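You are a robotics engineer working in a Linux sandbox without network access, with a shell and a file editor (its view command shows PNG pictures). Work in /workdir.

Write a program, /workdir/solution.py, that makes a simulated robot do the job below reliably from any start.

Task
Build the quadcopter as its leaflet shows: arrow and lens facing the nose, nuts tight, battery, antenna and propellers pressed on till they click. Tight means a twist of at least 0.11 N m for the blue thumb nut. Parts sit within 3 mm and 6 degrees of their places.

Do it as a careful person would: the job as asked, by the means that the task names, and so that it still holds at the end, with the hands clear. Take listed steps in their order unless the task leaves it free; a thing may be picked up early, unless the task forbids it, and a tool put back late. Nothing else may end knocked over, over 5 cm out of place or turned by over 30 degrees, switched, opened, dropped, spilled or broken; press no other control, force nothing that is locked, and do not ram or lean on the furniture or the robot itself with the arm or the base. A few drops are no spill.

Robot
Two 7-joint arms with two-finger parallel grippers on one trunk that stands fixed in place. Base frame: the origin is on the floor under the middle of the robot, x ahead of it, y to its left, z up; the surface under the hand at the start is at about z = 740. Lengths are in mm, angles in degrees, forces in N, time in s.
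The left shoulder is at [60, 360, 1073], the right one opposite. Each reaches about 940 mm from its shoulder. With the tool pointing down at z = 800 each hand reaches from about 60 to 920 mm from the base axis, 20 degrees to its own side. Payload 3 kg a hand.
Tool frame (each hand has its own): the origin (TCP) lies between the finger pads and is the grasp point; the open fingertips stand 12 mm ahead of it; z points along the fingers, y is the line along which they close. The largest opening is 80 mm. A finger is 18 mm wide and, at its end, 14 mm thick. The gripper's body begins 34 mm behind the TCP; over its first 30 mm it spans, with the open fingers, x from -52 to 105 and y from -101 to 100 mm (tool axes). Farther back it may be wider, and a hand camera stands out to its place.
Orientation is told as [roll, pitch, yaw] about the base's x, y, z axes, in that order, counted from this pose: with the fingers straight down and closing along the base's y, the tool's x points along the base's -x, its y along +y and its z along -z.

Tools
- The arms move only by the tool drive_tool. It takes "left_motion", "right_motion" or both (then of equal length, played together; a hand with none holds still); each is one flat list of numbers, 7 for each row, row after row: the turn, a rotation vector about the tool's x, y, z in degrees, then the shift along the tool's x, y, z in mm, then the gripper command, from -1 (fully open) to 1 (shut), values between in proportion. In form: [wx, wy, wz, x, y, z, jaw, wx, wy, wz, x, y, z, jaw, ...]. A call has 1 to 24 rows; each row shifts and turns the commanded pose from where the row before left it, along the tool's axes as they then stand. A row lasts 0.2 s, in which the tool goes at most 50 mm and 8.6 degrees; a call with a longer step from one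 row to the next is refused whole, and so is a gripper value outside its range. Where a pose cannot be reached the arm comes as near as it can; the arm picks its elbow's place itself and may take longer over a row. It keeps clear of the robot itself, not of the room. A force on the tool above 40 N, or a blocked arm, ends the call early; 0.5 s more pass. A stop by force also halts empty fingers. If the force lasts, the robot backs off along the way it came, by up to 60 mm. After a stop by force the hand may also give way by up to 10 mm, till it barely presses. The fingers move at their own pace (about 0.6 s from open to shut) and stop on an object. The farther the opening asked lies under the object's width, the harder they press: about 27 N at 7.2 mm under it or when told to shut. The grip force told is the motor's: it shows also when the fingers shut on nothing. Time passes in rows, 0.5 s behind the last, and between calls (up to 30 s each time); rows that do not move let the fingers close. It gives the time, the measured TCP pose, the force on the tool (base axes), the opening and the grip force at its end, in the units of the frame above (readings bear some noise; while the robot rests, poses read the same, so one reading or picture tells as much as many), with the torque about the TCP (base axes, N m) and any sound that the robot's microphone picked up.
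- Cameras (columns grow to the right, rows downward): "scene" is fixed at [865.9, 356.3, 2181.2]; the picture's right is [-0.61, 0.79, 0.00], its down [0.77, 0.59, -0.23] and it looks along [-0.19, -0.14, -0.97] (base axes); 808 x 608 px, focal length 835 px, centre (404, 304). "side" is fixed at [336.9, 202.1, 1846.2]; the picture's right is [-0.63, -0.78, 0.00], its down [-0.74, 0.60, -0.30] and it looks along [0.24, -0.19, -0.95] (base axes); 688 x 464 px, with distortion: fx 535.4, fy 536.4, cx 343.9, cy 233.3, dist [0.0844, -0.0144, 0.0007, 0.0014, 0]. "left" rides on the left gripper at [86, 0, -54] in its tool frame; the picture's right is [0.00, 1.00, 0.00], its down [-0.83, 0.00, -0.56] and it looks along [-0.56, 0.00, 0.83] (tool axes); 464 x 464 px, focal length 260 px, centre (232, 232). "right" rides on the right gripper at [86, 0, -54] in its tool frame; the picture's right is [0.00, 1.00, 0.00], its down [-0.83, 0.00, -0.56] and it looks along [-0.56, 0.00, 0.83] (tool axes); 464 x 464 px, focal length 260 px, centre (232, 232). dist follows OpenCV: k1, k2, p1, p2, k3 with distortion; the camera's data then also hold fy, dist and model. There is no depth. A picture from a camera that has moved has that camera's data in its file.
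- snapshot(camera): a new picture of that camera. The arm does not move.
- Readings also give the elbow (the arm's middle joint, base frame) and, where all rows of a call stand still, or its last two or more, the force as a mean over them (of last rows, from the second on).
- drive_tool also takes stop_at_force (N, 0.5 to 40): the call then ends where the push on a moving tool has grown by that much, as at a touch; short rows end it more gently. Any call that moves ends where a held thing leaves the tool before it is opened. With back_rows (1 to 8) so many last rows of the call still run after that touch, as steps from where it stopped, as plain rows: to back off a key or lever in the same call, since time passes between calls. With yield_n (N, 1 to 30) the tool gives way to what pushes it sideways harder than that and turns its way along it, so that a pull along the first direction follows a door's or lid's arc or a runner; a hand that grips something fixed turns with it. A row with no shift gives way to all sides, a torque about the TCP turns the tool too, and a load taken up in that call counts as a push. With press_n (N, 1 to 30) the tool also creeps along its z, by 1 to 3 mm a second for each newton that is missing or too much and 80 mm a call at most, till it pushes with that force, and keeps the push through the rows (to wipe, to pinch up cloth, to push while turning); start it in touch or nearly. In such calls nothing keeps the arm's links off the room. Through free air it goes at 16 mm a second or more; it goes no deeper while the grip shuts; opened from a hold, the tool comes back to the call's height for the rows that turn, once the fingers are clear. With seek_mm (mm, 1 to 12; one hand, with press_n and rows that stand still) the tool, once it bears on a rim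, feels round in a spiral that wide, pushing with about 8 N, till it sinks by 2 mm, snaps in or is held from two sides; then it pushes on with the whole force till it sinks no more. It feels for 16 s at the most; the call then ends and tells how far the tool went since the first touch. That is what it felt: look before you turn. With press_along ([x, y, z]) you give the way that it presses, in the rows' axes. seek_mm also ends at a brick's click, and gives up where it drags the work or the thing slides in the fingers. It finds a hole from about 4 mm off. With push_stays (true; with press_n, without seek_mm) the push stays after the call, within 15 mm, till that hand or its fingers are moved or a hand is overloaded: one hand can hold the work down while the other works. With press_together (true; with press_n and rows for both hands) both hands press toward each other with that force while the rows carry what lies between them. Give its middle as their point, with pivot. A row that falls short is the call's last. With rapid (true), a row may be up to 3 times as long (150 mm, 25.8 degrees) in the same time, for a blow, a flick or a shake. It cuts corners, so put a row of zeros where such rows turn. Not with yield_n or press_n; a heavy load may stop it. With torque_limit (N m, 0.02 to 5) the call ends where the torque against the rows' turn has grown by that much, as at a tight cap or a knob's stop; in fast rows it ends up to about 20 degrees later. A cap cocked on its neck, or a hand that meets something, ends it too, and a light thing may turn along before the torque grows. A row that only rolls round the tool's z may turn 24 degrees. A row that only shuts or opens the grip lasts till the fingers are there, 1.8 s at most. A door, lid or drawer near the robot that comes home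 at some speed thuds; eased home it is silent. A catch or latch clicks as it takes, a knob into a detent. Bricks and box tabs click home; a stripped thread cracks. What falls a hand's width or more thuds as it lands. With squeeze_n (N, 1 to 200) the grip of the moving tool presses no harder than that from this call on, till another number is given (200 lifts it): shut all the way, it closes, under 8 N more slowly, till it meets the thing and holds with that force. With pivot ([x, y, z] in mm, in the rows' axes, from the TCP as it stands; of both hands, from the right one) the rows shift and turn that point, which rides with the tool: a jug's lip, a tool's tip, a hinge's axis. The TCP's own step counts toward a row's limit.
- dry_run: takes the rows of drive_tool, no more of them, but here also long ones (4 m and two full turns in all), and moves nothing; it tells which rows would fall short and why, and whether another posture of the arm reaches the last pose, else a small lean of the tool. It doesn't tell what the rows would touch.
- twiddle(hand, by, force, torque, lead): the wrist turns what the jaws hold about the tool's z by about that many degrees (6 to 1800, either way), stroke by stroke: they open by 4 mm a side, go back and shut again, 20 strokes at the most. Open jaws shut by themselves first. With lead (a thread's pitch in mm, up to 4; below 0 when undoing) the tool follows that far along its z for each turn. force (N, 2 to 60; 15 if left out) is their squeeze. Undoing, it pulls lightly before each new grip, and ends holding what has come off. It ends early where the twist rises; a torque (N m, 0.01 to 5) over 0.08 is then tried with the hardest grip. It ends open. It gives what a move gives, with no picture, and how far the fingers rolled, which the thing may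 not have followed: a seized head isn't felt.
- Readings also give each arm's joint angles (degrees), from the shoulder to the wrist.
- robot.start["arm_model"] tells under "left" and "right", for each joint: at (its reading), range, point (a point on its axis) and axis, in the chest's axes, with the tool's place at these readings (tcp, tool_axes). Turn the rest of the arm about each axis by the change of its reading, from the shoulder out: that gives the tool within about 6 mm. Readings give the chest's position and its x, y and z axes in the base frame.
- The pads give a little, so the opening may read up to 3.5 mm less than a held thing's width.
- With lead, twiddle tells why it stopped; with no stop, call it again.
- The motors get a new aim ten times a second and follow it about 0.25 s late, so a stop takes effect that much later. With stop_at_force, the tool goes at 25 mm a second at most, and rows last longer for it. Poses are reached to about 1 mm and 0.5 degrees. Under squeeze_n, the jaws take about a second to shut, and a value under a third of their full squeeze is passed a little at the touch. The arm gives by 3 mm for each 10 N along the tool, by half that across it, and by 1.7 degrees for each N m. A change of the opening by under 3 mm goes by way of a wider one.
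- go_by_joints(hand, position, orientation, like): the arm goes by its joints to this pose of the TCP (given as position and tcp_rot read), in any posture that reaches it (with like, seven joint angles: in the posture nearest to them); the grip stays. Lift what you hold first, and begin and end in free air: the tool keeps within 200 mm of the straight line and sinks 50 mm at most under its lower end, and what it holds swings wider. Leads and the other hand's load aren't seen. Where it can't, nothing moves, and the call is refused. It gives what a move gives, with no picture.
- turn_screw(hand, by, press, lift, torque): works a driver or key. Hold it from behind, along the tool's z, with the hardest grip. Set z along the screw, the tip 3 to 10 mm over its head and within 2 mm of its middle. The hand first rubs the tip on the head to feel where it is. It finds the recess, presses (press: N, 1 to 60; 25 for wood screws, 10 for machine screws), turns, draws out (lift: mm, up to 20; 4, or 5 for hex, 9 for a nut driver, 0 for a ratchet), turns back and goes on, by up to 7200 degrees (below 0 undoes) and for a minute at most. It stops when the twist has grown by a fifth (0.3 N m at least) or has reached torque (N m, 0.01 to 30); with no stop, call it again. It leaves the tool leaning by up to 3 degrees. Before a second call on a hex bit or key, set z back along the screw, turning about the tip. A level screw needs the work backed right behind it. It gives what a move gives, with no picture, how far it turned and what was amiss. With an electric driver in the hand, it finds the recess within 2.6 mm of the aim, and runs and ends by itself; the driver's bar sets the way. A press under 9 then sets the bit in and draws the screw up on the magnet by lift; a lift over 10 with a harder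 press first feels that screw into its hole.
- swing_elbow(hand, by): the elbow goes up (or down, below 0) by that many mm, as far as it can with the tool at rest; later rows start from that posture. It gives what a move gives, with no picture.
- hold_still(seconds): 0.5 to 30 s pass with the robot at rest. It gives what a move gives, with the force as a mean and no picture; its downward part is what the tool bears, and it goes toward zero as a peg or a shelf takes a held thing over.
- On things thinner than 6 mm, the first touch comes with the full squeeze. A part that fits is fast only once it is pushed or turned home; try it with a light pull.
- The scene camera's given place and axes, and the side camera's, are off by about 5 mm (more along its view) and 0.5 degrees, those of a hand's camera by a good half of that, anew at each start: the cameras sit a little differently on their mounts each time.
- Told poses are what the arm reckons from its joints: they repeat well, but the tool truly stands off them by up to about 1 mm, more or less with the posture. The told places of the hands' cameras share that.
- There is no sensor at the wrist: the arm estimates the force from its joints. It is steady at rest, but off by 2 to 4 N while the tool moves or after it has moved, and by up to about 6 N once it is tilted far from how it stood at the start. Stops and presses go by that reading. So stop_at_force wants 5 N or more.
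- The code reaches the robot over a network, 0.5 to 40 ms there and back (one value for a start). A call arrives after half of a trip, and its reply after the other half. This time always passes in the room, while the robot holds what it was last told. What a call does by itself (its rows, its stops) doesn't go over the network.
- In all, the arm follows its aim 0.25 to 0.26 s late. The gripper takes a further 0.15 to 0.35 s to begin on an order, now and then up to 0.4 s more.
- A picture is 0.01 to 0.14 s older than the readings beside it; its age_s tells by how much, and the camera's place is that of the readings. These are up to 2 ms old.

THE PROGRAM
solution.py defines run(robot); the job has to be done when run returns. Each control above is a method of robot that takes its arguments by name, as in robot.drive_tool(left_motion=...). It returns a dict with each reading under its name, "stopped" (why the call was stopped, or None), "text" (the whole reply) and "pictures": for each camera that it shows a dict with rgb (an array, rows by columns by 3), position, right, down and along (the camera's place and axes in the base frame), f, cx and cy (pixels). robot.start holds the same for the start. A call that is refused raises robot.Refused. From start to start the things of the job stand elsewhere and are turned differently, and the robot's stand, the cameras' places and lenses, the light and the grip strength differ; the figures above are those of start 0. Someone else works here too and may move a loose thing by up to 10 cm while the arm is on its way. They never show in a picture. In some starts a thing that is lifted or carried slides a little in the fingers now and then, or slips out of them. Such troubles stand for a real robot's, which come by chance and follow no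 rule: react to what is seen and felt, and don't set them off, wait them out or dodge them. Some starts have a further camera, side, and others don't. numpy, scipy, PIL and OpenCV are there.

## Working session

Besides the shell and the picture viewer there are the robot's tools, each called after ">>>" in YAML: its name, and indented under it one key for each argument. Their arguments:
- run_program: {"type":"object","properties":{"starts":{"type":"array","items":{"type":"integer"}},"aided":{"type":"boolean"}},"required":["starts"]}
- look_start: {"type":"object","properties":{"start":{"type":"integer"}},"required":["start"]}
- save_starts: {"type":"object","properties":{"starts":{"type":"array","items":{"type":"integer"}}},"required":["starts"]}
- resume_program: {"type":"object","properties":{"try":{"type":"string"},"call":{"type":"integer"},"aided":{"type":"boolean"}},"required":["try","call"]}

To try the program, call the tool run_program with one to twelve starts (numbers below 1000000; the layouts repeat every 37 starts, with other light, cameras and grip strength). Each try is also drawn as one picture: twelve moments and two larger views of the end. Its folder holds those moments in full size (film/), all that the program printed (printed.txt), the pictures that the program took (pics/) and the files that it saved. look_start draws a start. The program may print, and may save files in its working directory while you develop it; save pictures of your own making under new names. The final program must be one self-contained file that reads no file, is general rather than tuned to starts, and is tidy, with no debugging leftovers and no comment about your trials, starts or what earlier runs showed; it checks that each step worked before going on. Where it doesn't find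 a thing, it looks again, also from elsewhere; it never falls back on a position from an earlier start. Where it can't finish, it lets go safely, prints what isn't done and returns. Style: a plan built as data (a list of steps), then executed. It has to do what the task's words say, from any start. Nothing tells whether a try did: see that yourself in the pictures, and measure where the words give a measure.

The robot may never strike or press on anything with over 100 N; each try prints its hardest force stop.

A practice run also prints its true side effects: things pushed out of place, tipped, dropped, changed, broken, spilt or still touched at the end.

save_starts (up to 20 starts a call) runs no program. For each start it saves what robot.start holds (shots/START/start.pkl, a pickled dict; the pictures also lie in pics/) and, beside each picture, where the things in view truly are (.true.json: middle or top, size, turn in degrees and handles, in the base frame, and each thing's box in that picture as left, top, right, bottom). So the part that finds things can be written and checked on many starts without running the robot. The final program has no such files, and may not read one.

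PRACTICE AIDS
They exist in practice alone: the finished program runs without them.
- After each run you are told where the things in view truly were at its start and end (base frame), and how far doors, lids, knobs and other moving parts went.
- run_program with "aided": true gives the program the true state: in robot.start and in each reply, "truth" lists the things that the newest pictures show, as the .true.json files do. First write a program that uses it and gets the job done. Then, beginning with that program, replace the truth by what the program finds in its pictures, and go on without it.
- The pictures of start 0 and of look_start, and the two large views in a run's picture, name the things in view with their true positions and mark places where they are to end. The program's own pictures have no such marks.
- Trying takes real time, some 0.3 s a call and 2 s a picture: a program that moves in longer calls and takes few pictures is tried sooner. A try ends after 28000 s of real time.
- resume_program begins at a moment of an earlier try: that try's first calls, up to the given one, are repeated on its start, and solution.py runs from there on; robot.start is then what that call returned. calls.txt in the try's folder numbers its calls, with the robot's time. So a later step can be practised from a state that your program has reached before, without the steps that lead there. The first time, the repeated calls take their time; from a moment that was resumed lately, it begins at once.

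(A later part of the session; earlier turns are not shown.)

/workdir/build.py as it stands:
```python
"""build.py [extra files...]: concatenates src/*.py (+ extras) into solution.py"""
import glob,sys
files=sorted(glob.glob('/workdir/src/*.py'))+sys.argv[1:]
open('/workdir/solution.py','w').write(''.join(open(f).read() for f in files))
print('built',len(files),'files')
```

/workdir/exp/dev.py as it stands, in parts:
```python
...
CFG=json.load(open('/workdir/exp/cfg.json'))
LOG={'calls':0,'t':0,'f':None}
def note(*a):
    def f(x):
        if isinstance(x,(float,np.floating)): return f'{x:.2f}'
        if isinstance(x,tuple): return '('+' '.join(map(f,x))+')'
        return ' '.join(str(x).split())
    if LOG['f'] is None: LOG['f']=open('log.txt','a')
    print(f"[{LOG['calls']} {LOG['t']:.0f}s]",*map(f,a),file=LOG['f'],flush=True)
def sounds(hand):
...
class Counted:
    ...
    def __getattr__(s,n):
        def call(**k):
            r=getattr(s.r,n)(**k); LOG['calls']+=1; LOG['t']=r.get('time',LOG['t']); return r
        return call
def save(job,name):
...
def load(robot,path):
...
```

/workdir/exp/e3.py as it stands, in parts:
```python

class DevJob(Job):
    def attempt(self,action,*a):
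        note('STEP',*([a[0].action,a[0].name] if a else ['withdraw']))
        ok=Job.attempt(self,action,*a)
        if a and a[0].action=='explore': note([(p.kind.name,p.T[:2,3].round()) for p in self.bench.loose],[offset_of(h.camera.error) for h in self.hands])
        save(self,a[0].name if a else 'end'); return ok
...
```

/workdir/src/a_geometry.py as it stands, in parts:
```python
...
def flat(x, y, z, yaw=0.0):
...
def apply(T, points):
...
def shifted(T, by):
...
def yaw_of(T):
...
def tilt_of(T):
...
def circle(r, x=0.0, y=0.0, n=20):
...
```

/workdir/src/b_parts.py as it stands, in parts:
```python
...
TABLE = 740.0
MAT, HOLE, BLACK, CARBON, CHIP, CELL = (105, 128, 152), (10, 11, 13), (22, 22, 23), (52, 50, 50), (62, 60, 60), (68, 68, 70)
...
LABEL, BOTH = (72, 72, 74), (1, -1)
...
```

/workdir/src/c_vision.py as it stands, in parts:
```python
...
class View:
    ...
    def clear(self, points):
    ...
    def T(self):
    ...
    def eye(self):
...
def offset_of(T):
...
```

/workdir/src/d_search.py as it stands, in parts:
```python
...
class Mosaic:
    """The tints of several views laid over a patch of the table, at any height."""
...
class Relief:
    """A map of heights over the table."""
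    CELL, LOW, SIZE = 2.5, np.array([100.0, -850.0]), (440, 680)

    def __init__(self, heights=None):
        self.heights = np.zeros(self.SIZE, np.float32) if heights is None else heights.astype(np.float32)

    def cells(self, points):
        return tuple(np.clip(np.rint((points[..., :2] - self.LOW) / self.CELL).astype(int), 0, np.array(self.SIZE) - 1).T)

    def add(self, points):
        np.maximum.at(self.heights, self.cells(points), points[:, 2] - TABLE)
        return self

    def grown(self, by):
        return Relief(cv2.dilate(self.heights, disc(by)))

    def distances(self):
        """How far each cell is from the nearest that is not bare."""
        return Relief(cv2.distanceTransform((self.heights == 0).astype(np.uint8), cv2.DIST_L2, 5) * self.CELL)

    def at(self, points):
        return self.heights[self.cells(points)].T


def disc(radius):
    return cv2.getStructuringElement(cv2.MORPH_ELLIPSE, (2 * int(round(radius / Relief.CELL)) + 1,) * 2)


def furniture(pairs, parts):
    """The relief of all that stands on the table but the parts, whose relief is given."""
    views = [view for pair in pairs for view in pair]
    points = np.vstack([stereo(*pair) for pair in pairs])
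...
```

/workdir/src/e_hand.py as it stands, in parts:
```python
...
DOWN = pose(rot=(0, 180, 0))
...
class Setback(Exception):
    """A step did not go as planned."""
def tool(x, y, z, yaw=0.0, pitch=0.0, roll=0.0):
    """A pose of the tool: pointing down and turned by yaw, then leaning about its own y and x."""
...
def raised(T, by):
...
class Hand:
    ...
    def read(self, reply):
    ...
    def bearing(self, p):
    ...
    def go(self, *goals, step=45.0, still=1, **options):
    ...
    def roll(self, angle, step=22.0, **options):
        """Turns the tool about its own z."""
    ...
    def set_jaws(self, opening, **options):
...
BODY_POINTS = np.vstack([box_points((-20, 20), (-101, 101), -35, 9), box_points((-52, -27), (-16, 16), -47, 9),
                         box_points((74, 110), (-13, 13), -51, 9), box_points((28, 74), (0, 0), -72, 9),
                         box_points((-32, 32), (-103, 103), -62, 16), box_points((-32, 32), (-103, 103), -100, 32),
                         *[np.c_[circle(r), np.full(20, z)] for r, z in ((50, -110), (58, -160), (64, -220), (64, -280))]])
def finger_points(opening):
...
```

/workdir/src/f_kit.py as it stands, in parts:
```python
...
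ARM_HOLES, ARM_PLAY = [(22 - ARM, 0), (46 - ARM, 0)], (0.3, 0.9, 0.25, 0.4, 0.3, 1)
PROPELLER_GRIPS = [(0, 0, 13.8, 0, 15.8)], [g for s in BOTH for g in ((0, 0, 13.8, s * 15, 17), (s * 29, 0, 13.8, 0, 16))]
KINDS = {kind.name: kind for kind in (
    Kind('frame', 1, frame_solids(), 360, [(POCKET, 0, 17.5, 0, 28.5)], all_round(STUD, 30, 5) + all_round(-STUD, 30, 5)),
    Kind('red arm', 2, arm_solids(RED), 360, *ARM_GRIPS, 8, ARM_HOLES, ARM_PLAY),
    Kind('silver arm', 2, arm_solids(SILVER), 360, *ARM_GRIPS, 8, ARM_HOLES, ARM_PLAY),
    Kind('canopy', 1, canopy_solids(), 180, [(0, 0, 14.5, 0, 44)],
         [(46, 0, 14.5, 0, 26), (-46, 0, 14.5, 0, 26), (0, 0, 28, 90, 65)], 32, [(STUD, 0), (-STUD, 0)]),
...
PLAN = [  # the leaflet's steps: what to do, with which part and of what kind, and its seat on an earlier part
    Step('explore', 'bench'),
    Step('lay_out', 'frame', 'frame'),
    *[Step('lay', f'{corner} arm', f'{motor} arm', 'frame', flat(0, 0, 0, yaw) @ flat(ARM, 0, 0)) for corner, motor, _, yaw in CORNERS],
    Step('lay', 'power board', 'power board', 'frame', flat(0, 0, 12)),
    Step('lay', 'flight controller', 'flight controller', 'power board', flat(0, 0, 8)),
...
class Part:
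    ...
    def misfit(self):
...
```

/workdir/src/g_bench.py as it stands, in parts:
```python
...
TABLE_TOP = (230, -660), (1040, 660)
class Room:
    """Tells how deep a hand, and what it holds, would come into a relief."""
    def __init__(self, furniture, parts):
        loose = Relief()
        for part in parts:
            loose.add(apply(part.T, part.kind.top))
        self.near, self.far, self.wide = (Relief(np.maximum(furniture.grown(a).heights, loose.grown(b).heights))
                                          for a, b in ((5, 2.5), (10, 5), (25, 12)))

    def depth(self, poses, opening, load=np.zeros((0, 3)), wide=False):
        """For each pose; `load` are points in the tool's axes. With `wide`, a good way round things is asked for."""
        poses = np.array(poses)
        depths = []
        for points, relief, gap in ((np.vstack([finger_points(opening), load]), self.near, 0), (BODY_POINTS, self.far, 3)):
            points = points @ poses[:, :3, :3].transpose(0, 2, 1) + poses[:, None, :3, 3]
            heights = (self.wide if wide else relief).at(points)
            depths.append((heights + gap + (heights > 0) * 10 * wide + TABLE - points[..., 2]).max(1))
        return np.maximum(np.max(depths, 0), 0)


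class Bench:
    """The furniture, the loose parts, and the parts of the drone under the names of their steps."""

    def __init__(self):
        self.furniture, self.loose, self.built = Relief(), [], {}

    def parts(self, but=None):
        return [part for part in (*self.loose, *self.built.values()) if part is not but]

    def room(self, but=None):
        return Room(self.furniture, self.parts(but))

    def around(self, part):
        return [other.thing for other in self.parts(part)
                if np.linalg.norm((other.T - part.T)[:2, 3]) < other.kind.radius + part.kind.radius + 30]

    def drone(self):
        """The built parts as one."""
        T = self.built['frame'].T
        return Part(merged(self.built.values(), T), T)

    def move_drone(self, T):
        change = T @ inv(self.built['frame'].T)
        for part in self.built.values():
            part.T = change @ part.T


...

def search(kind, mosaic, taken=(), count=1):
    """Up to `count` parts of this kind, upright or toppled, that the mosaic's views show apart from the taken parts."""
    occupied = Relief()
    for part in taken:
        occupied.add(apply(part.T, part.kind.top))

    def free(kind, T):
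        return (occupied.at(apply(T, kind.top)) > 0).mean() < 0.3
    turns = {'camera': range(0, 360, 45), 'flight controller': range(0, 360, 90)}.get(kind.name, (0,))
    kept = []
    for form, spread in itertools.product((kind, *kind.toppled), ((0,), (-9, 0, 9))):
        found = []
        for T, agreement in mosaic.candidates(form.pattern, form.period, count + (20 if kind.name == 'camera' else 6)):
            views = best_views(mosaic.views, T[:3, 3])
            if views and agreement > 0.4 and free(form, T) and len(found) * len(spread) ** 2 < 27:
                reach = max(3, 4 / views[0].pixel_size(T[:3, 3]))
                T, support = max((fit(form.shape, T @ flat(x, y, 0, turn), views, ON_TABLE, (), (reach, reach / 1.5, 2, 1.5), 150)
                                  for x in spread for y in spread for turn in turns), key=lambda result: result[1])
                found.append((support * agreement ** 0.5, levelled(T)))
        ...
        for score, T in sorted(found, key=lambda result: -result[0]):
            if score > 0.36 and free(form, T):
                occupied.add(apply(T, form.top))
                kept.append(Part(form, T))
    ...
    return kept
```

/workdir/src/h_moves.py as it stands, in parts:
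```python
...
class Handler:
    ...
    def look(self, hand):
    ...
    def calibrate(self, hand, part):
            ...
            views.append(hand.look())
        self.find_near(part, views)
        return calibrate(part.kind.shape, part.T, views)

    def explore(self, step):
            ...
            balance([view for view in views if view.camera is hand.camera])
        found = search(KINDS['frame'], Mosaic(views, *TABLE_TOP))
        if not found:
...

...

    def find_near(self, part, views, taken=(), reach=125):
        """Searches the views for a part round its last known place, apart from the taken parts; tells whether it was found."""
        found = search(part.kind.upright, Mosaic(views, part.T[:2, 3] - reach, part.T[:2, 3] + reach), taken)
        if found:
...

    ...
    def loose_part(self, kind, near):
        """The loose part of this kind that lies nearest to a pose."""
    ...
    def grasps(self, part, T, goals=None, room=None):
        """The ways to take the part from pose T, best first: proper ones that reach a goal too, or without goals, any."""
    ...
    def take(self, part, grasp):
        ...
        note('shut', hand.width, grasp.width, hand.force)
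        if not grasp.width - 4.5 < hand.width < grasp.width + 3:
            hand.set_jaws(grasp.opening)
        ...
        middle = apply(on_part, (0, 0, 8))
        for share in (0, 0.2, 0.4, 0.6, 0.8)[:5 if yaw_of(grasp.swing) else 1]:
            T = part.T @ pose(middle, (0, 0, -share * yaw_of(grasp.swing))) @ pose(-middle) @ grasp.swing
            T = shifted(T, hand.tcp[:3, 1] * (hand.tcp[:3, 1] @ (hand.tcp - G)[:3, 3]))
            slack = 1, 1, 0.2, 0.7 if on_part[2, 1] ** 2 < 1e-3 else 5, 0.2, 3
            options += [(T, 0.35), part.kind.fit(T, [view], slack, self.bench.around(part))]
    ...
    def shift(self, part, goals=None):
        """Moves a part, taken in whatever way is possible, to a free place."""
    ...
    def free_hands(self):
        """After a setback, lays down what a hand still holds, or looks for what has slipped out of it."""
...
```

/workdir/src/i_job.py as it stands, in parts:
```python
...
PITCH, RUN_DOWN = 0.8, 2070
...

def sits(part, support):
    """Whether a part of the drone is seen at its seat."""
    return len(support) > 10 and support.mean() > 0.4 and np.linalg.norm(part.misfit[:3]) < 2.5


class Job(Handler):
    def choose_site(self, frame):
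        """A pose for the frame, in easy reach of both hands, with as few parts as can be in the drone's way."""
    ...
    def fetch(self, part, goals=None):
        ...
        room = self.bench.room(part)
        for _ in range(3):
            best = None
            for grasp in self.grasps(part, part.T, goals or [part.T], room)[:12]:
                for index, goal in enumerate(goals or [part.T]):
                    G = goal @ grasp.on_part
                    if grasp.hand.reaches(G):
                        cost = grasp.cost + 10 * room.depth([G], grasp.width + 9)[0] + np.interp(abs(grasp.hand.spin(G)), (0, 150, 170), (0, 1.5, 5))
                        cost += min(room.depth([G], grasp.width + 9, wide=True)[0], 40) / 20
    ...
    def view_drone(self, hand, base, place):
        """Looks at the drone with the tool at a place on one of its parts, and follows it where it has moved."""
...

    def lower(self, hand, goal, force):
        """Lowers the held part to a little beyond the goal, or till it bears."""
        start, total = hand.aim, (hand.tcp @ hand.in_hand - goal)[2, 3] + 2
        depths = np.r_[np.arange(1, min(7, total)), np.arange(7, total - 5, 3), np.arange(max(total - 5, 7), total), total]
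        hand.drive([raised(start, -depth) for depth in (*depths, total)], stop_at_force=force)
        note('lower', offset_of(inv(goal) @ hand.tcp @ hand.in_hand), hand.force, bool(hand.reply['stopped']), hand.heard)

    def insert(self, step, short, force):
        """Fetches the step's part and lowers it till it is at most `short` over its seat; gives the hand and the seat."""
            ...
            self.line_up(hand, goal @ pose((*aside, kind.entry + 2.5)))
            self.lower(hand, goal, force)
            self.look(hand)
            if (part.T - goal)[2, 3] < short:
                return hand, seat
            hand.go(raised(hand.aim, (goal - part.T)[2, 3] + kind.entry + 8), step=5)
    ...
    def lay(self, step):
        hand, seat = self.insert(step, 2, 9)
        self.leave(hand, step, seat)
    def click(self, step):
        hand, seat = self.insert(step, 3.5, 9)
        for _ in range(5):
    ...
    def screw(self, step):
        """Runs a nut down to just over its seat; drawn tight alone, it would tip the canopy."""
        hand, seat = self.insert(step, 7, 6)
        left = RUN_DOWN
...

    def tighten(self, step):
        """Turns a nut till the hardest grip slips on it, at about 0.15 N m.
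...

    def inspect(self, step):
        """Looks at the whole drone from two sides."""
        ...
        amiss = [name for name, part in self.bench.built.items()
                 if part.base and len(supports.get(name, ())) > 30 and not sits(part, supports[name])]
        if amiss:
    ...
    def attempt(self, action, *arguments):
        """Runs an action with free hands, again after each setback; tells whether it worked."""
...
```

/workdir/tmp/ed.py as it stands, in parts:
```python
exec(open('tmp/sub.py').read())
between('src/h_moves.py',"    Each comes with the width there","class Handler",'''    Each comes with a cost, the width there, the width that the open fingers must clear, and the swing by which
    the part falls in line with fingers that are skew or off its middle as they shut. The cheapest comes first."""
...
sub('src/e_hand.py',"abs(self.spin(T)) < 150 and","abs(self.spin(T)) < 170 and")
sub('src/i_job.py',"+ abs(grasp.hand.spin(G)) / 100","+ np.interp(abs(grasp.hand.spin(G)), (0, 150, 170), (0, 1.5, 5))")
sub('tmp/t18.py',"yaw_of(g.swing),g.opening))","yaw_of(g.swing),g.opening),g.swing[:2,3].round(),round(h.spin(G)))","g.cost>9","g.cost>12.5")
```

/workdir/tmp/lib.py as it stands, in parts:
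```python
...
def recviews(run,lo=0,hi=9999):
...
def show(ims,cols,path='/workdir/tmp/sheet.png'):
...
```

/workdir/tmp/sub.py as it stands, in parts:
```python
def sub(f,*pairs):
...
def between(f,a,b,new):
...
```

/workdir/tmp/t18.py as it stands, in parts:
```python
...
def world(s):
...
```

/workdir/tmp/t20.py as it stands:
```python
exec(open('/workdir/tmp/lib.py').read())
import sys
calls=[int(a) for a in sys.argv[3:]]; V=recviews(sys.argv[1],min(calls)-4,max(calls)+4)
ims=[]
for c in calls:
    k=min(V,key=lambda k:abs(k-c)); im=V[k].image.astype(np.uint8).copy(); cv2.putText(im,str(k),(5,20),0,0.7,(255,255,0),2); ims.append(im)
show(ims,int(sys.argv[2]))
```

```bash
cd /workdir; python - <<'E'
exec(open('tmp/sub.py').read())
# graded depth
sub('src/d_search.py',"""    CELL, LOW, SIZE = 2.5, np.array([100.0, -850.0]), (440, 680)
""","""    CELL, LOW, SIZE = 2.5, np.array([100.0, -850.0]), (440, 680)
    WAYS_OUT = np.c_[np.vstack([circle(r, n=8) for r in (3, 6, 10, 16, 28)]), np.zeros(40)]
""","""        return self.heights[self.cells(points)].T
""","""        return self.heights[self.cells(points)].T

    def depth(self, points):
        \"\"\"How far each point would have to go, up or sideways, to come clear.\"\"\"
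        depth = np.maximum(self.at(points) + TABLE - points[..., 2], 0)
        aside = points[depth > 0][:, None] + self.WAYS_OUT
        ways = np.linalg.norm(self.WAYS_OUT, axis=1) + np.maximum(self.at(aside) + TABLE - aside[..., 2], 0)
        depth[depth > 0] = np.minimum(depth[depth > 0], ways.min(1))
        return depth
""")
between('src/g_bench.py',"    def depth(self, poses","class Bench","""        self.far.heights += 3
        self.wide.heights += 12 * (self.wide.heights > 0)

    def depth(self, poses, opening, load=np.zeros((0, 3)), wide=False):
        \"\"\"For each pose; `load` are points in the tool's axes. With `wide`, a good way round things is asked for.\"\"\"
        poses = np.array(poses)
        return np.max([(self.wide if wide else relief).depth(points @ poses[:, :3, :3].transpose(0, 2, 1) + poses[:, None, :3, 3]).max(1)
                       for points, relief in ((np.vstack([finger_points(opening), load]), self.near), (BODY_POINTS, self.far))], 0)


""")
sub('src/g_bench.py',"(25, 12)))\n\n        self.far","(25, 12)))\n        self.far",
 "def search(kind, mosaic, taken=(), count=1):","def search(kind, mosaic, taken=(), count=1, least=0.36):","if score > 0.36 and","if score > least and")
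sub('src/h_moves.py',"found = search(KINDS['frame'], Mosaic(views, *TABLE_TOP))","found = search(KINDS['frame'], Mosaic(views, *TABLE_TOP), least=0.18)",
 "        self.find_near(part, views)\n","        self.find_near(part, views, least=0.18)\n",
 "def find_near(self, part, views, taken=(), reach=125):","def find_near(self, part, views, taken=(), **options):",
 "part.T[:2, 3] - reach, part.T[:2, 3] + reach), taken)","part.T[:2, 3] - 125, part.T[:2, 3] + 125), taken, **options)",
 "if not grasp.width - 4.5 < hand.width < grasp.width + 3:","skew = yaw_of(grasp.swing)\n        if not grasp.width - 4.5 < hand.width < (grasp.opening - 5 if skew else grasp.width + 3):",
 "for share in (0, 0.2, 0.4, 0.6, 0.8)[:5 if yaw_of(grasp.swing) else 1]:","for share in np.linspace(0, 1, 6 if skew else 1):",
 "-share * yaw_of(grasp.swing)","-share * skew",
 "slack = 1, 1, 0.2, 0.7 if","slack = 0.5 + abs(skew) / 15, 0.5 + abs(skew) / 15, 0.4, 0.7 if")
sub('src/f_kit.py',"[g for s in BOTH for g in ((0, 0, 13.8, s * 15, 17), (s * 29, 0, 13.8, 0, 16))]","[(0, 0, 13.8, s * 15, 17) for s in BOTH]")
# insertion
sub('src/i_job.py',"np.arange(7, total - 5, 3), np.arange(max(total - 5, 7), total), total]","np.arange(7, total - 8, 3), np.arange(max(total - 8, 7), total), total]",
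"""            self.lower(hand, goal, force)
            self.look(hand)
            if (part.T - goal)[2, 3] < short:
""","""            for _ in range(3):
                self.lower(hand, goal)
                if not short < (hand.tcp @ hand.in_hand - goal)[2, 3] < kind.entry - 1:
                    break
            self.look(hand)
            if (part.T - goal)[2, 3] < short:
""","def lower(self, hand, goal, force):","def lower(self, hand, goal):","stop_at_force=force)","stop_at_force=9)",
"def insert(self, step, short, force):","def insert(self, step, short):","self.insert(step, 2, 9)","self.insert(step, 2)","self.insert(step, 3.5, 9)","self.insert(step, 3.5)","self.insert(step, 7, 6)","self.insert(step, 6)",
"def sits(part, support):","def sits(part, support, least=0.4):","support.mean() > 0.4 and","support.mean() > least and","not sits(part, supports[name])]","not sits(part, supports[name], 0.2)]")
between('src/i_job.py',"    def tighten(self, step):","    def inspect(",'''    def wring(self, hand, nut):
        """Gives a nut one stroke with the hardest grip; tells how far it went before the fingers slipped on it.

        The fingers bear down on it, which keeps the drone from turning along; they slide down the nut once they slip."""
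        hand.opening, yaw = 27, hand.bearing(nut.T[:3, 3]) - 45 * hand.side + 130
        self.view_drone(hand, nut, inv(nut.T) @ tool(*nut.T[:2, 3], nut.T[2, 3] + 55, yaw))
        grip = tool(*nut.T[:2, 3], nut.T[2, 3] + 20.3, yaw)
        hand.go(raised(grip, 8), step=12, still=0)
        hand.go(grip, step=3)
        hand.go(shifted(grip, (grip - hand.tcp)[:3, 3]))
        hand.set_jaws(0)
        hand.go(raised(hand.aim, -2.5))
        gripped, height, angle = hand.width > 15, hand.tcp[2, 3], 0
        note('loaded', nut.misfit, offset_of(inv(nut.T) @ hand.tcp @ DOWN), hand.force, hand.width, hand.reply[hand.name + '_gripper_force'])
        while gripped and angle < 240:
            hand.roll(60, step=10)
            note('turned', angle, height - hand.tcp[2, 3] - (angle + 60) * PITCH / 360, hand.force, hand.heard)
            if height - hand.tcp[2, 3] > (angle + 60) * PITCH / 360 + 0.5:
                break
            angle += 60
        hand.set_jaws(27)
        hand.go(raised(hand.aim, 37), step=12)
        if not gripped:
            raise Setback('the fingers missed the nut')
        return angle

    def tighten(self, step):
        """Turns a nut on till the hardest grip slips on it at once, which takes about 0.15 N m."""
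        nut = self.bench.built[step.name]
        hand = min(self.hands, key=lambda hand: np.linalg.norm((hand.tcp - nut.T)[:2, 3]))
        if not any(self.wring(hand, nut) == 0 and nut.misfit[2] < 0.8 for _ in range(6)):
            raise Setback(f'the {step.name} does not come tight')

''')
sub('exp/dev.py',"            r=getattr(s.r,n)(**k);","            if LOG['calls']>CFG.get('cap',1050): raise RuntimeError('CAP')\n            r=getattr(s.r,n)(**k);",
"print(f\"[{LOG['calls']} {LOG['t']:.0f}s]\"","print(f\"[{LOG['calls']} {LOG['t']:.0f}s]\"")
sub('exp/e3.py',"note('STEP',*([a[0].action,a[0].name] if a else ['withdraw']))","note('STEP',*([a[0].action,a[0].name] if a else ['withdraw']),f'(cpu {time.process_time():.0f} wall {time.time()-T0:.0f})')","class DevJob","T0=time.time()\nclass DevJob")
E
cat tmp/t18.py; ls tmp/worlds
```

```text
exec(open('tmp/lib.py').read())
import sys,types,os
START=pickle.load(open('tmp/worlds/1.pkl','rb'))[2]
def world(s):
    if os.path.exists(f'tmp/worlds/{s}.pkl'): F,L,_=pickle.load(open(f'tmp/worlds/{s}.pkl','rb'))
    else: F,L=pickle.load(open(f'tmp/world{s}.pkl','rb')); L=[(k,False,T) for k,T in L]
    job=Job(types.SimpleNamespace(start=START)); job.bench.furniture=Relief(F); job.bench.loose=[Part(KINDS[k].toppled[0] if t else KINDS[k],T) for k,t,T in L]
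    return job
class Dry(Job):
    "plays the plan without a robot"
    def take(s,part,g):
        h=g.hand; G=part.T@g.on_part; part.T=part.T@g.swing; h.held,h.in_hand,h.grip_width=part,inv(G)@part.T,g.width; h.tcp=G
        h.grip_outline=types.SimpleNamespace(refer_to=lambda T:0)
        d=s.bench.room(part).depth([G,backed(G,40),backed(G,100)],g.opening).max()
        if g.cost>12.5 or d>0: print('    take',part.kind.name,part.T[:2,3].round(),h.name,'cost %.1f depth %.1f stretch %d'%(g.cost,d,h.stretch(G)),'lean %d skew %d open %d'%(tilt_of(G@DOWN),yaw_of(g.swing),g.opening),g.swing[:2,3].round(),round(h.spin(G)))
    def set_down(s,h,T):
        G=T@inv(h.in_hand); d=s.bench.room(h.held).depth([G],h.grip_width+9).max(); s.moves+=1
        if d>0 or not h.reaches(G) or tilt_of(G@DOWN)>40: print('    down',h.held.kind.name,T[:2,3].round(),'depth %.1f'%d,h.reaches(G),'lean %d'%tilt_of(G@DOWN),G[:3,2])
        h.held.T=T; h.held=None
    def put(s,step):
        kind, base = KINDS[step.kind], s.bench.built[step.base]; part=s.loose_part(kind, base.T @ step.seat)
        if part.kind is not kind: s.stand_up(s.fetch(part)[0])
        s.make_room(part, base.T @ step.seat); h,i=s.fetch(part,[base.T @ step.seat @ t for t in kind.twins])
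        part.T=base.T@step.seat@kind.twins[i]; d=s.bench.room(part).depth([part.T@inv(h.in_hand)],h.grip_width+9).max()
        if d>0.5: print('    put',step.name,'depth %.1f'%d)
        h.held=None; s.bench.loose.remove(part); s.bench.built[step.name]=part
for s in sys.argv[1:]:
    job=world(s); job.__class__=Dry; job.moves=0; t=time.time(); print(s,len(job.bench.loose))
    for step in PLAN:
        try:
            if step.action=='lay_out': job.lay_out(step)
            elif step.base: job.put(step)
        except Setback as e: print('    SETBACK',step.name,e); break
    print('    site',job.site[:2,3],'moves',job.moves,'cpu %.0f'%(time.time()-t),flush=True)
1.pkl
10.pkl
13.pkl
14.pkl
15.pkl
16.pkl
2.pkl
21.pkl
3.pkl
5.pkl
6.pkl
8.pkl
9.pkl
```

```bash
cd /workdir; cat > tmp/t25.py <<'E'
"t25.py RUN: store the explore states of a run as planning worlds"
import pickle,glob,sys
for d in glob.glob(f'/workdir/runs/{sys.argv[1]}_start*'):
    f=sorted(glob.glob(d+'/state_*.pkl'),key=lambda f:int(f.split('_')[-1][:-4]))
    if not f: continue
    st=pickle.load(open(f[0],'rb'))
    if len(st['loose'])>=17: pickle.dump((st['furn'],[(k.rstrip('*'),'*' in k,T) for k,T in st['loose']],st['start']),open(f"/workdir/tmp/worlds/{int(d.split('start')[1])%37}.pkl",'wb')); print(d,len(st['loose']))
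E
python tmp/t25.py 028; (timeout 550 python tmp/t18.py 14 25 10 > tmp/o1.txt 2>&1 &) ; timeout 550 python tmp/t18.py 16 21 6; sleep 20; cat tmp/o1.txt
```

```text
/workdir/runs/028_start14 17
/workdir/runs/028_start25 17
/workdir/runs/028_start16 17
/workdir/runs/028_start6 17
/workdir/runs/028_start21 17
16 17
    take flight controller [886. 189.] left cost 57.4 depth 3.2 stretch 708 lean 30 skew 15 open 80 [15.  4.] -2
    take battery [ 884. -337.] right cost 14.2 depth 0.0 stretch 685 lean 30 skew -15 open 57 [0. 0.] 12
    site [350. 130.] moves 4 cpu 11
21 17
    take orange propeller [ 910. -319.] right cost 154.4 depth 10.5 stretch 704 lean 45 skew 45 open 70 [0. 0.] -170
    down orange propeller [520. -80.] depth 0.0 True lean 45 [ 0.58  0.41 -0.7 ]
    site [340.  80.] moves 6 cpu 13
6 17
    take antenna [ 867. -260.] right cost 14.6 depth 0.0 stretch 692 lean 21 skew 15 open 30 [ 1. -6.] -60
    down antenna [ 520. -220.] depth 0.0 True lean 62 [ 0.77 -0.45 -0.45]
    take green propeller [774. -74.] right cost 23.0 depth 0.0 stretch 657 lean 29 skew 29 open 80 [-8.  8.] 71
    site [440.   0.] moves 9 cpu 24
14 17
    take flight controller [921. 336.] left cost 17.5 depth 0.0 stretch 691 lean 44 skew 15 open 53 [0. 0.] -160
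    down flight controller [620. 100.] depth 0.0 True lean 44 [ 0.61 -0.35 -0.71]
    take green propeller [ 933. -244.] right cost 30.6 depth 0.0 stretch 705 lean 45 skew 29 open 56 [0. 0.] 134
    down green propeller [ 680. -140.] depth 0.0 True lean 45 [ 0.65  0.3  -0.7 ]
    site [460. -50.] moves 6 cpu 11
25 17
    take battery [ 934. -317.] right cost 91.6 depth 6.3 stretch 702 lean 45 skew -15 open 78 [0. 0.] 165
    down battery [620.   0.] depth 0.0 True lean 45 [ 0.67  0.25 -0.7 ]
    site [400.   0.] moves 4 cpu 7
10 17
    down antenna [ 600. -120.] depth 0.0 True lean 62 [ 0.77  0.45 -0.45]
    take orange propeller [ 627. -333.] right cost 13.5 depth 0.0 stretch 586 lean 29 skew 15 open 35 [0. 0.] -8
    site [430.  10.] moves 4 cpu 18
```

```bash
cd /workdir; cat > tmp/t26.py <<'E'
"t26.py WORLD x y: best any-way grasps of the part nearest x,y, drawn on the relief"
import sys; A=sys.argv[1:]; sys.argv=sys.argv[:1]
exec(open('/workdir/tmp/t18.py').read())
ims=[]
for w,x,y in zip(A[::3],A[1::3],A[2::3]):
    job=world(w); part=min(job.bench.loose,key=lambda p:np.linalg.norm(p.T[:2,3]-(float(x),float(y))))
    job.bench.loose=[p for p in job.bench.loose if list(KINDS).index(p.kind.name)>=5 or p is part]
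    gs=job.grasps(part,part.T); g=gs[0]; room=job.bench.room(part); R=job.bench.furniture; H=R.heights
    print([(round(g.cost),round(tilt_of(part.T@g.on_part@DOWN)),round(yaw_of(g.swing))) for g in gs[:6]])
    im=cv2.applyColorMap(np.clip(H*0.8,0,255).astype(np.uint8),cv2.COLORMAP_JET)[...,::-1].copy(); im[H==0]=255
    S=4; im=cv2.resize(im,None,fx=S,fy=S,interpolation=cv2.INTER_NEAREST)
    def px(p): return ((p[:,:2]-R.LOW)/R.CELL*S+S/2)[:,::-1].astype(int)
    for q in job.bench.loose:
        for p in px(apply(q.T,q.kind.top)): cv2.circle(im,tuple(p.tolist()),1,(0,160,0),-1)
    G=part.T@g.on_part
    for pts,rel in ((BODY_POINTS,room.far),(finger_points(g.opening),room.near)):
        P=apply(G,pts); d=rel.depth(P)
        for p,q in zip(px(P),d): cv2.circle(im,tuple(p.tolist()),2,(255,0,255) if q>0 else (0,0,0),-1)
    c=px(part.T[None,:3,3])[0]; ims.append(np.ascontiguousarray(im[c[1]-400:c[1]+150,c[0]-250:c[0]+250][::-1,::-1]))
show(ims,len(ims))
E
python tmp/t26.py 21 910 -319 16 899 197 25 934 -317
```

```text
[(154, 45, 45), (156, 45, 45), (320, 45, 15), (321, 45, 30), (322, 31, 30), (322, 45, 15)]
[(57, 30, 15), (59, 30, 15), (129, 31, 15), (131, 31, 15), (166, 45, 30), (198, 45, 30)]
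[(92, 45, -15), (94, 45, -15), (95, 45, -30), (97, 45, -30), (134, 39, -15), (136, 39, -15)]
```

View /workdir/tmp/sheet.png

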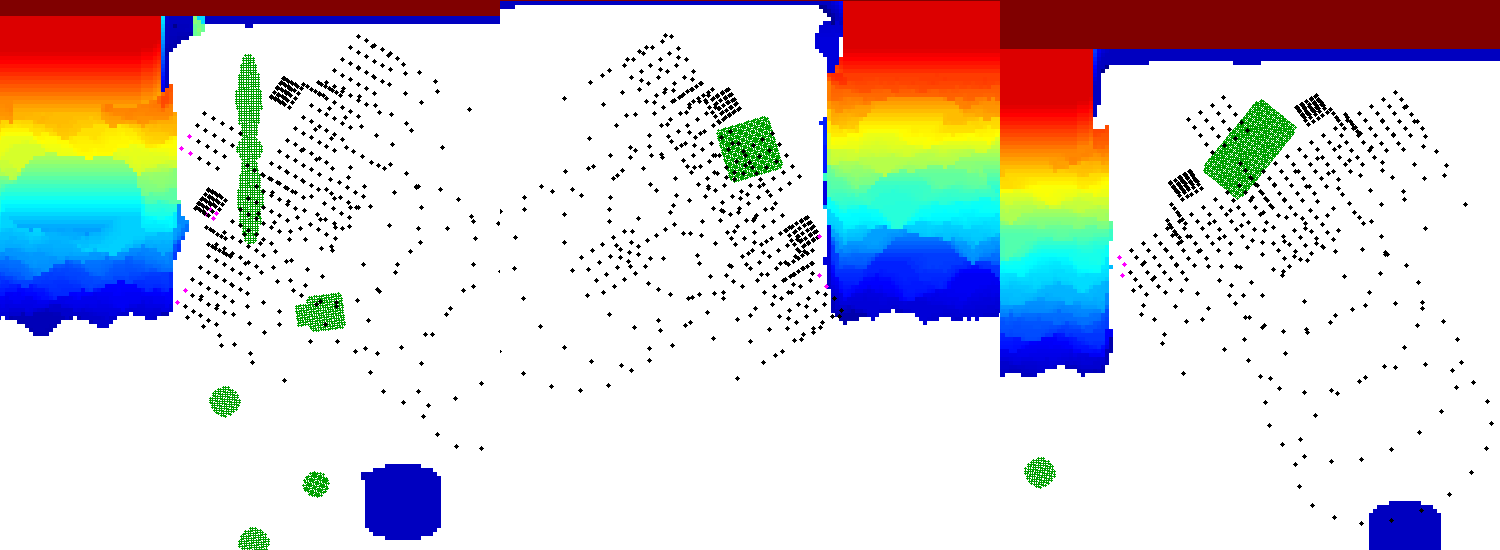

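```bash
cd /workdir; cat > exp/e8.py <<'E'


T0=time.time()
def run(robot):
    "explores, then shifts only the parts that have no proper grasp"
    job=Job(Counted(robot,robot.start))
    try:
        job.attempt(job.explore,PLAN[0]); save(job,'explore'); note('FOUND',len(job.bench.loose))
        frame=job.loose_part(KINDS['frame'],np.eye(4)); job.site=job.choose_site(frame)[0]
        order=[s.kind for s in PLAN]; hard=[]
        for p in list(job.bench.loose):
            if p is frame or p.kind is not p.kind.upright: continue
            room=Room(job.bench.furniture,[q for q in job.bench.loose if q is not p and order.index(q.kind.name)>order.index(p.kind.name)])
            g=job.grasps(p,p.T,[job.site@t for t in p.kind.twins]+[job.site@flat(0,0,0,90)],room)
            if not g or g[0].cost>20: hard.append(p)
        for p in hard:
            note('STEP','shift',p.kind.name,p.T[:2,3])
            for _ in range(3):
                try:
                    job.free_hands()
                    if p not in job.bench.loose: note('SETBACK lost'); break
                    job.shift(p); note('DONE',p.kind.name); break
                except Setback as e: note('SETBACK',e)
            save(job,p.kind.name)
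        note('END',time.process_time(),time.time()-T0)
    except Exception: note(traceback.format_exc()); print(traceback.format_exc()[-400:])
E
python build.py exp/dev.py exp/e8.py
```

```text
built 11 files
```

>>> run_program:
  starts: [10,14,21,25,11,12]
  aided: true

```text
start 10: the program ran to its end; ended at 135 s after 74 calls; force stops 0; side effects: none; picture: runs/029_start10/film.png
truly, at the start (base frame, mm): carbon frame middle [562.0, -4.0, 766.0], turned 84.0 degrees; red motor arm middle [540.0, 151.0, 760.0], turned 142.0 degrees; silver motor arm middle [593.0, 412.0, 760.0], turned -13.0 degrees; red motor arm middle [780.0, 478.0, 760.0], turned -39.0 degrees; silver motor arm middle [578.0, 296.0, 760.0], turned 120.0 degrees; green power board middle [648.0, 141.0, 748.0], turned -176.0 degrees; blue flight controller middle [778.0, 369.0, 744.0], turned 100.0 degrees; white camera middle [887.0, -285.0, 754.0], turned -101.0 degrees; green canopy middle [757.0, 274.0, 750.0], turned -131.0 degrees; orange propeller middle [627.0, -332.0, 745.0], turned -80.0 degrees; green propeller middle [582.0, -251.0, 745.0], turned -90.0 degrees; orange propeller middle [427.0, -154.0, 745.0], turned -96.0 degrees; green propeller middle [731.0, -51.0, 745.0], turned 64.0 degrees; blue thumb nut middle [728.0, -130.0, 746.0], turned -172.0 degrees; blue thumb nut middle [640.0, -162.0, 746.0], turned 179.0 degrees; yellow banded battery middle [782.0, -183.0, 753.0], turned -106.0 degrees
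truly, at the end (base frame, mm): carbon frame middle [562.0, -4.0, 766.0], turned 84.0 degrees; red motor arm middle [540.0, 151.0, 760.0], turned 142.0 degrees; silver motor arm middle [593.0, 412.0, 760.0], turned -13.0 degrees; red motor arm middle [780.0, 478.0, 760.0], turned -39.0 degrees; silver motor arm middle [578.0, 296.0, 760.0], turned 120.0 degrees; green power board middle [648.0, 141.0, 748.0], turned -176.0 degrees; blue flight controller middle [778.0, 369.0, 744.0], turned 100.0 degrees; white camera middle [560.0, -156.0, 754.0], turned 179.0 degrees; green canopy middle [757.0, 274.0, 750.0], turned -131.0 degrees; orange propeller middle [400.0, -259.0, 745.0], turned -59.0 degrees; green propeller middle [582.0, -251.0, 745.0], turned -90.0 degrees; orange propeller middle [427.0, -154.0, 745.0], turned -96.0 degrees; green propeller middle [731.0, -51.0, 745.0], turned 64.0 degrees; blue thumb nut middle [728.0, -130.0, 746.0], turned -172.0 degrees; blue thumb nut middle [640.0, -162.0, 746.0], turned 179.0 degrees; yellow banded battery middle [782.0, -183.0, 753.0], turned -106.0 degrees

start 14: the program ran to its end; ended at 244 s after 148 calls; force stops 0; side effects: none; picture: runs/029_start14/film.png
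truly, at the start (base frame, mm): carbon frame middle [589.0, 37.0, 766.0], turned 175.0 degrees; red motor arm middle [553.0, 193.0, 760.0], turned -18.0 degrees; silver motor arm middle [707.0, 246.0, 760.0], turned -61.0 degrees; red motor arm middle [796.0, 130.0, 760.0], turned 164.0 degrees; silver motor arm middle [683.0, 467.0, 760.0], turned -60.0 degrees; green power board middle [749.0, 45.0, 748.0], turned -80.0 degrees; blue flight controller middle [919.0, 335.0, 744.0], turned -41.0 degrees; white camera middle [539.0, -108.0, 754.0], turned -79.0 degrees; green canopy middle [803.0, 320.0, 750.0], turned 168.0 degrees; orange propeller middle [674.0, -93.0, 745.0], turned 78.0 degrees; green propeller middle [930.0, -242.0, 745.0], turned 50.0 degrees; orange propeller middle [609.0, -397.0, 745.0], turned 91.0 degrees; green propeller middle [642.0, -297.0, 745.0], turned -23.0 degrees; blue thumb nut middle [826.0, -253.0, 746.0], turned -150.0 degrees; blue thumb nut middle [585.0, -181.0, 746.0], turned 138.0 degrees; yellow banded battery middle [815.0, -70.0, 753.0], turned -116.0 degrees
truly, at the end (base frame, mm): carbon frame middle [589.0, 37.0, 766.0], turned 175.0 degrees; red motor arm middle [553.0, 193.0, 760.0], turned -18.0 degrees; silver motor arm middle [707.0, 246.0, 760.0], turned -61.0 degrees; red motor arm middle [796.0, 130.0, 760.0], turned 164.0 degrees; silver motor arm middle [560.0, 340.0, 760.0], turned -60.0 degrees; green power board middle [749.0, 45.0, 748.0], turned -80.0 degrees; blue flight controller middle [660.0, 378.0, 744.0], turned 0.0 degrees; white camera middle [539.0, -108.0, 754.0], turned -79.0 degrees; green canopy middle [803.0, 320.0, 750.0], turned 168.0 degrees; orange propeller middle [674.0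, -93.0, 745.0], turned 78.0 degrees; green propeller middle [440.0, 279.0, 745.0], turned 120.0 degrees; orange propeller middle [500.0, -280.0, 745.0], turned 90.0 degrees; green propeller middle [642.0, -297.0, 745.0], turned -23.0 degrees; blue thumb nut middle [826.0, -253.0, 746.0], turned -150.0 degrees; blue thumb nut middle [585.0, -181.0, 746.0], turned 138.0 degrees; yellow banded battery middle [480.0, -179.0, 753.0], turned -120.0 degrees

start 21: the program ran to its end; ended at 210 s after 119 calls; force stops 0; side effects: none; picture: runs/029_start21/film.png
truly, at the start (base frame, mm): carbon frame middle [616.0, -69.0, 766.0], turned -90.0 degrees; red motor arm middle [627.0, 66.0, 760.0], turned 105.0 degrees; silver motor arm middle [565.0, 171.0, 760.0], turned 5.0 degrees; red motor arm middle [725.0, 395.0, 760.0], turned -12.0 degrees; silver motor arm middle [756.0, -79.0, 760.0], turned 91.0 degrees; green power board middle [707.0, 109.0, 748.0], turned -2.0 degrees; blue flight controller middle [524.0, 278.0, 744.0], turned 99.0 degrees; white camera middle [808.0, -362.0, 754.0], turned -173.0 degrees; green canopy middle [770.0, 262.0, 750.0], turned -165.0 degrees; orange propeller middle [648.0, -215.0, 745.0], turned 180.0 degrees; green propeller middle [452.0, -48.0, 745.0], turned -46.0 degrees; orange propeller middle [910.0, -319.0, 745.0], turned -90.0 degrees; green propeller middle [429.0, -407.0, 745.0], turned 124.0 degrees; blue thumb nut middle [664.0, -322.0, 746.0], turned 160.0 degrees; blue thumb nut middle [753.0, -303.0, 746.0], turned 44.0 degrees; yellow banded battery middle [582.0, -259.0, 753.0], turned 47.0 degrees
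truly, at the end (base frame, mm): carbon frame middle [616.0, -69.0, 766.0], turned -90.0 degrees; red motor arm middle [627.0, 66.0, 760.0], turned 105.0 degrees; silver motor arm middle [565.0, 171.0, 760.0], turned 5.0 degrees; red motor arm middle [620.0, 300.0, 760.0], turned -59.0 degrees; silver motor arm middle [480.0, -200.0, 760.0], turned 90.0 degrees; green power board middle [707.0, 109.0, 748.0], turned -2.0 degrees; blue flight controller middle [524.0, 278.0, 744.0], turned 99.0 degrees; white camera middle [539.0, 64.0, 754.0], turned -149.0 degrees; green canopy middle [770.0, 262.0, 750.0], turned -165.0 degrees; orange propeller middle [648.0, -215.0, 745.0], turned 180.0 degrees; green propeller middle [452.0, -48.0, 745.0], turned -46.0 degrees; orange propeller middle [335.0, -179.0, 745.0], turned -101.0 degrees; green propeller middle [429.0, -407.0, 745.0], turned 124.0 degrees; blue thumb nut middle [664.0, -322.0, 746.0], turned 160.0 degrees; blue thumb nut middle [753.0, -303.0, 746.0], turned 44.0 degrees; yellow banded battery middle [582.0, -259.0, 753.0], turned 47.0 degrees
solution.py:1220: RuntimeWarning: Mean of empty slice.
  note('sight', part.kind.name, offset_of(inv(part.T) @ T), support, last.mean())
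  ret = ret.dtype.type(ret / rcount)

start 25: the program ran to its end; ended at 179 s after 95 calls; force stops 0; side effects: none; picture: runs/029_start25/film.png
truly, at the start (base frame, mm): carbon frame middle [471.0, -38.0, 766.0], turned 6.0 degrees; red motor arm middle [650.0, 263.0, 760.0], turned 57.0 degrees; silver motor arm middle [797.0, 381.0, 760.0], turned 8.0 degrees; red motor arm middle [383.0, 253.0, 760.0], turned 29.0 degrees; silver motor arm middle [481.0, 149.0, 760.0], turned -85.0 degrees; green power board middle [598.0, -56.0, 748.0], turned 10.0 degrees; blue flight controller middle [569.0, 140.0, 744.0], turned 174.0 degrees; white camera middle [473.0, -508.0, 754.0], turned -169.0 degrees; green canopy middle [830.0, 266.0, 750.0], turned 74.0 degrees; orange propeller middle [604.0, -157.0, 745.0], turned -77.0 degrees; green propeller middle [448.0, -218.0, 745.0], turned 20.0 degrees; orange propeller middle [476.0, -371.0, 745.0], turned 57.0 degrees; green propeller middle [641.0, -312.0, 745.0], turned -154.0 degrees; blue thumb nut middle [731.0, -186.0, 746.0], turned -149.0 degrees; blue thumb nut middle [717.0, -492.0, 746.0], turned -126.0 degrees; yellow banded battery middle [932.0, -317.0, 753.0], turned 51.0 degrees
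truly, at the end (base frame, mm): carbon frame middle [471.0, -38.0, 766.0], turned 6.0 degrees; red motor arm middle [650.0, 263.0, 760.0], turned 57.0 degrees; silver motor arm middle [834.0, 477.0, 760.0], turned -19.0 degrees; red motor arm middle [383.0, 253.0, 760.0], turned 29.0 degrees; silver motor arm middle [481.0, 149.0, 760.0], turned -85.0 degrees; green power board middle [598.0, -56.0, 748.0], turned 10.0 degrees; blue flight controller middle [569.0, 140.0, 744.0], turned 174.0 degrees; white camera middle [473.0, -508.0, 754.0], turned -169.0 degrees; green canopy middle [681.0, 80.0, 750.0], turned 31.0 degrees; orange propeller middle [604.0, -157.0, 745.0], turned -77.0 degrees; green propeller middle [448.0, -218.0, 745.0], turned 20.0 degrees; orange propeller middle [476.0, -371.0, 745.0], turned 57.0 degrees; green propeller middle [641.0, -312.0, 745.0], turned -154.0 degrees; blue thumb nut middle [731.0, -186.0, 746.0], turned -149.0 degrees; blue thumb nut middle [717.0, -492.0, 746.0], turned -126.0 degrees; yellow banded battery middle [340.0, -201.0, 753.0], turned 30.0 degrees

start 11: the program ran to its end; ended at 219 s after 132 calls; force stops 0; side effects: none; picture: runs/029_start11/film.png
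truly, at the start (base frame, mm): carbon frame middle [709.0, 151.0, 766.0], turned 98.0 degrees; red motor arm middle [494.0, 57.0, 760.0], turned 22.0 degrees; silver motor arm middle [540.0, 456.0, 760.0], turned 44.0 degrees; red motor arm middle [767.0, 394.0, 760.0], turned -69.0 degrees; silver motor arm middle [658.0, 330.0, 760.0], turned 133.0 degrees; green power board middle [725.0, 535.0, 748.0], turned -146.0 degrees; blue flight controller middle [915.0, 426.0, 744.0], turned 115.0 degrees; white camera middle [917.0, -179.0, 754.0], turned -1.0 degrees; green canopy middle [510.0, 194.0, 750.0], turned 169.0 degrees; orange propeller middle [524.0, -93.0, 745.0], turned -83.0 degrees; green propeller middle [720.0, 27.0, 745.0], turned 80.0 degrees; orange propeller middle [518.0, -194.0, 745.0], turned -66.0 degrees; green propeller middle [587.0, -300.0, 745.0], turned 120.0 degrees; blue thumb nut middle [891.0, -252.0, 746.0], turned 70.0 degrees; blue thumb nut middle [789.0, -317.0, 746.0], turned -16.0 degrees; yellow banded battery middle [712.0, -194.0, 753.0], turned 180.0 degrees
truly, at the end (base frame, mm): carbon frame middle [709.0, 151.0, 766.0], turned 98.0 degrees; red motor arm middle [494.0, 57.0, 760.0], turned 22.0 degrees; silver motor arm middle [540.0, 456.0, 760.0], turned 44.0 degrees; red motor arm middle [767.0, 394.0, 760.0], turned -69.0 degrees; silver motor arm middle [658.0, 330.0, 760.0], turned 133.0 degrees; green power board middle [400.0, 240.0, 748.0], turned 180.0 degrees; blue flight controller middle [422.0, 380.0, 744.0], turned 120.0 degrees; white camera middle [440.0, -304.0, 754.0], turned 0.0 degrees; green canopy middle [510.0, 194.0, 750.0], turned 169.0 degrees; orange propeller middle [524.0,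 -93.0, 745.0], turned -83.0 degrees; green propeller middle [720.0, 27.0, 745.0], turned 80.0 degrees; orange propeller middle [518.0, -194.0, 745.0], turned -66.0 degrees; green propeller middle [581.0, -261.0, 745.0], turned 120.0 degrees; blue thumb nut middle [380.0, -220.0, 746.0], turned 67.0 degrees; blue thumb nut middle [789.0, -317.0, 746.0], turned -16.0 degrees; yellow banded battery middle [712.0, -194.0, 753.0], turned 180.0 degrees

start 12: the program ran to its end; ended at 215 s after 128 calls; force stops 0; side effects: none; picture: runs/029_start12/film.png
truly, at the start (base frame, mm): carbon frame middle [734.0, -20.0, 766.0], turned 91.0 degrees; red motor arm middle [670.0, 155.0, 760.0], turned -142.0 degrees; silver motor arm middle [679.0, 340.0, 760.0], turned -4.0 degrees; red motor arm middle [728.0, 471.0, 760.0], turned -97.0 degrees; silver motor arm middle [477.0, 200.0, 760.0], turned 18.0 degrees; green power board middle [799.0, 149.0, 748.0], turned -47.0 degrees; blue flight controller middle [891.0, 398.0, 744.0], turned 155.0 degrees; white camera middle [601.0, -42.0, 754.0], turned 118.0 degrees; green canopy middle [822.0, 305.0, 750.0], turned -98.0 degrees; orange propeller middle [796.0, -123.0, 745.0], turned -105.0 degrees; green propeller middle [565.0, -125.0, 745.0], turned 95.0 degrees; orange propeller middle [708.0, -189.0, 745.0], turned -101.0 degrees; green propeller middle [692.0, -337.0, 745.0], turned 110.0 degrees; blue thumb nut middle [902.0, -348.0, 746.0], turned 94.0 degrees; blue thumb nut middle [703.0, -397.0, 746.0], turned -35.0 degrees; yellow banded battery middle [592.0, 48.0, 753.0], turned -36.0 degrees
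truly, at the end (base frame, mm): carbon frame middle [734.0, -20.0, 766.0], turned 91.0 degrees; red motor arm middle [670.0, 155.0, 760.0], turned -142.0 degrees; silver motor arm middle [679.0, 340.0, 760.0], turned -4.0 degrees; red motor arm middle [728.0, 471.0, 760.0], turned -97.0 degrees; silver motor arm middle [477.0, 200.0, 760.0], turned 18.0 degrees; green power board middle [799.0, 149.0, 748.0], turned -47.0 degrees; blue flight controller middle [481.0, 79.0, 744.0], turned 150.0 degrees; white camera middle [601.0, -42.0, 754.0], turned 118.0 degrees; green canopy middle [822.0, 305.0, 750.0], turned -98.0 degrees; orange propeller middle [499.0, -359.0, 745.0], turned -90.0 degrees; green propeller middle [565.0, -125.0, 745.0], turned 95.0 degrees; orange propeller middle [708.0, -189.0, 745.0], turned -101.0 degrees; green propeller middle [480.0, -440.0, 745.0], turned 90.0 degrees; blue thumb nut middle [700.0, -279.0, 746.0], turned 91.0 degrees; blue thumb nut middle [660.0, -339.0, 746.0], turned -7.0 degrees; yellow banded battery middle [592.0, 48.0, 753.0], turned -36.0 degrees
```

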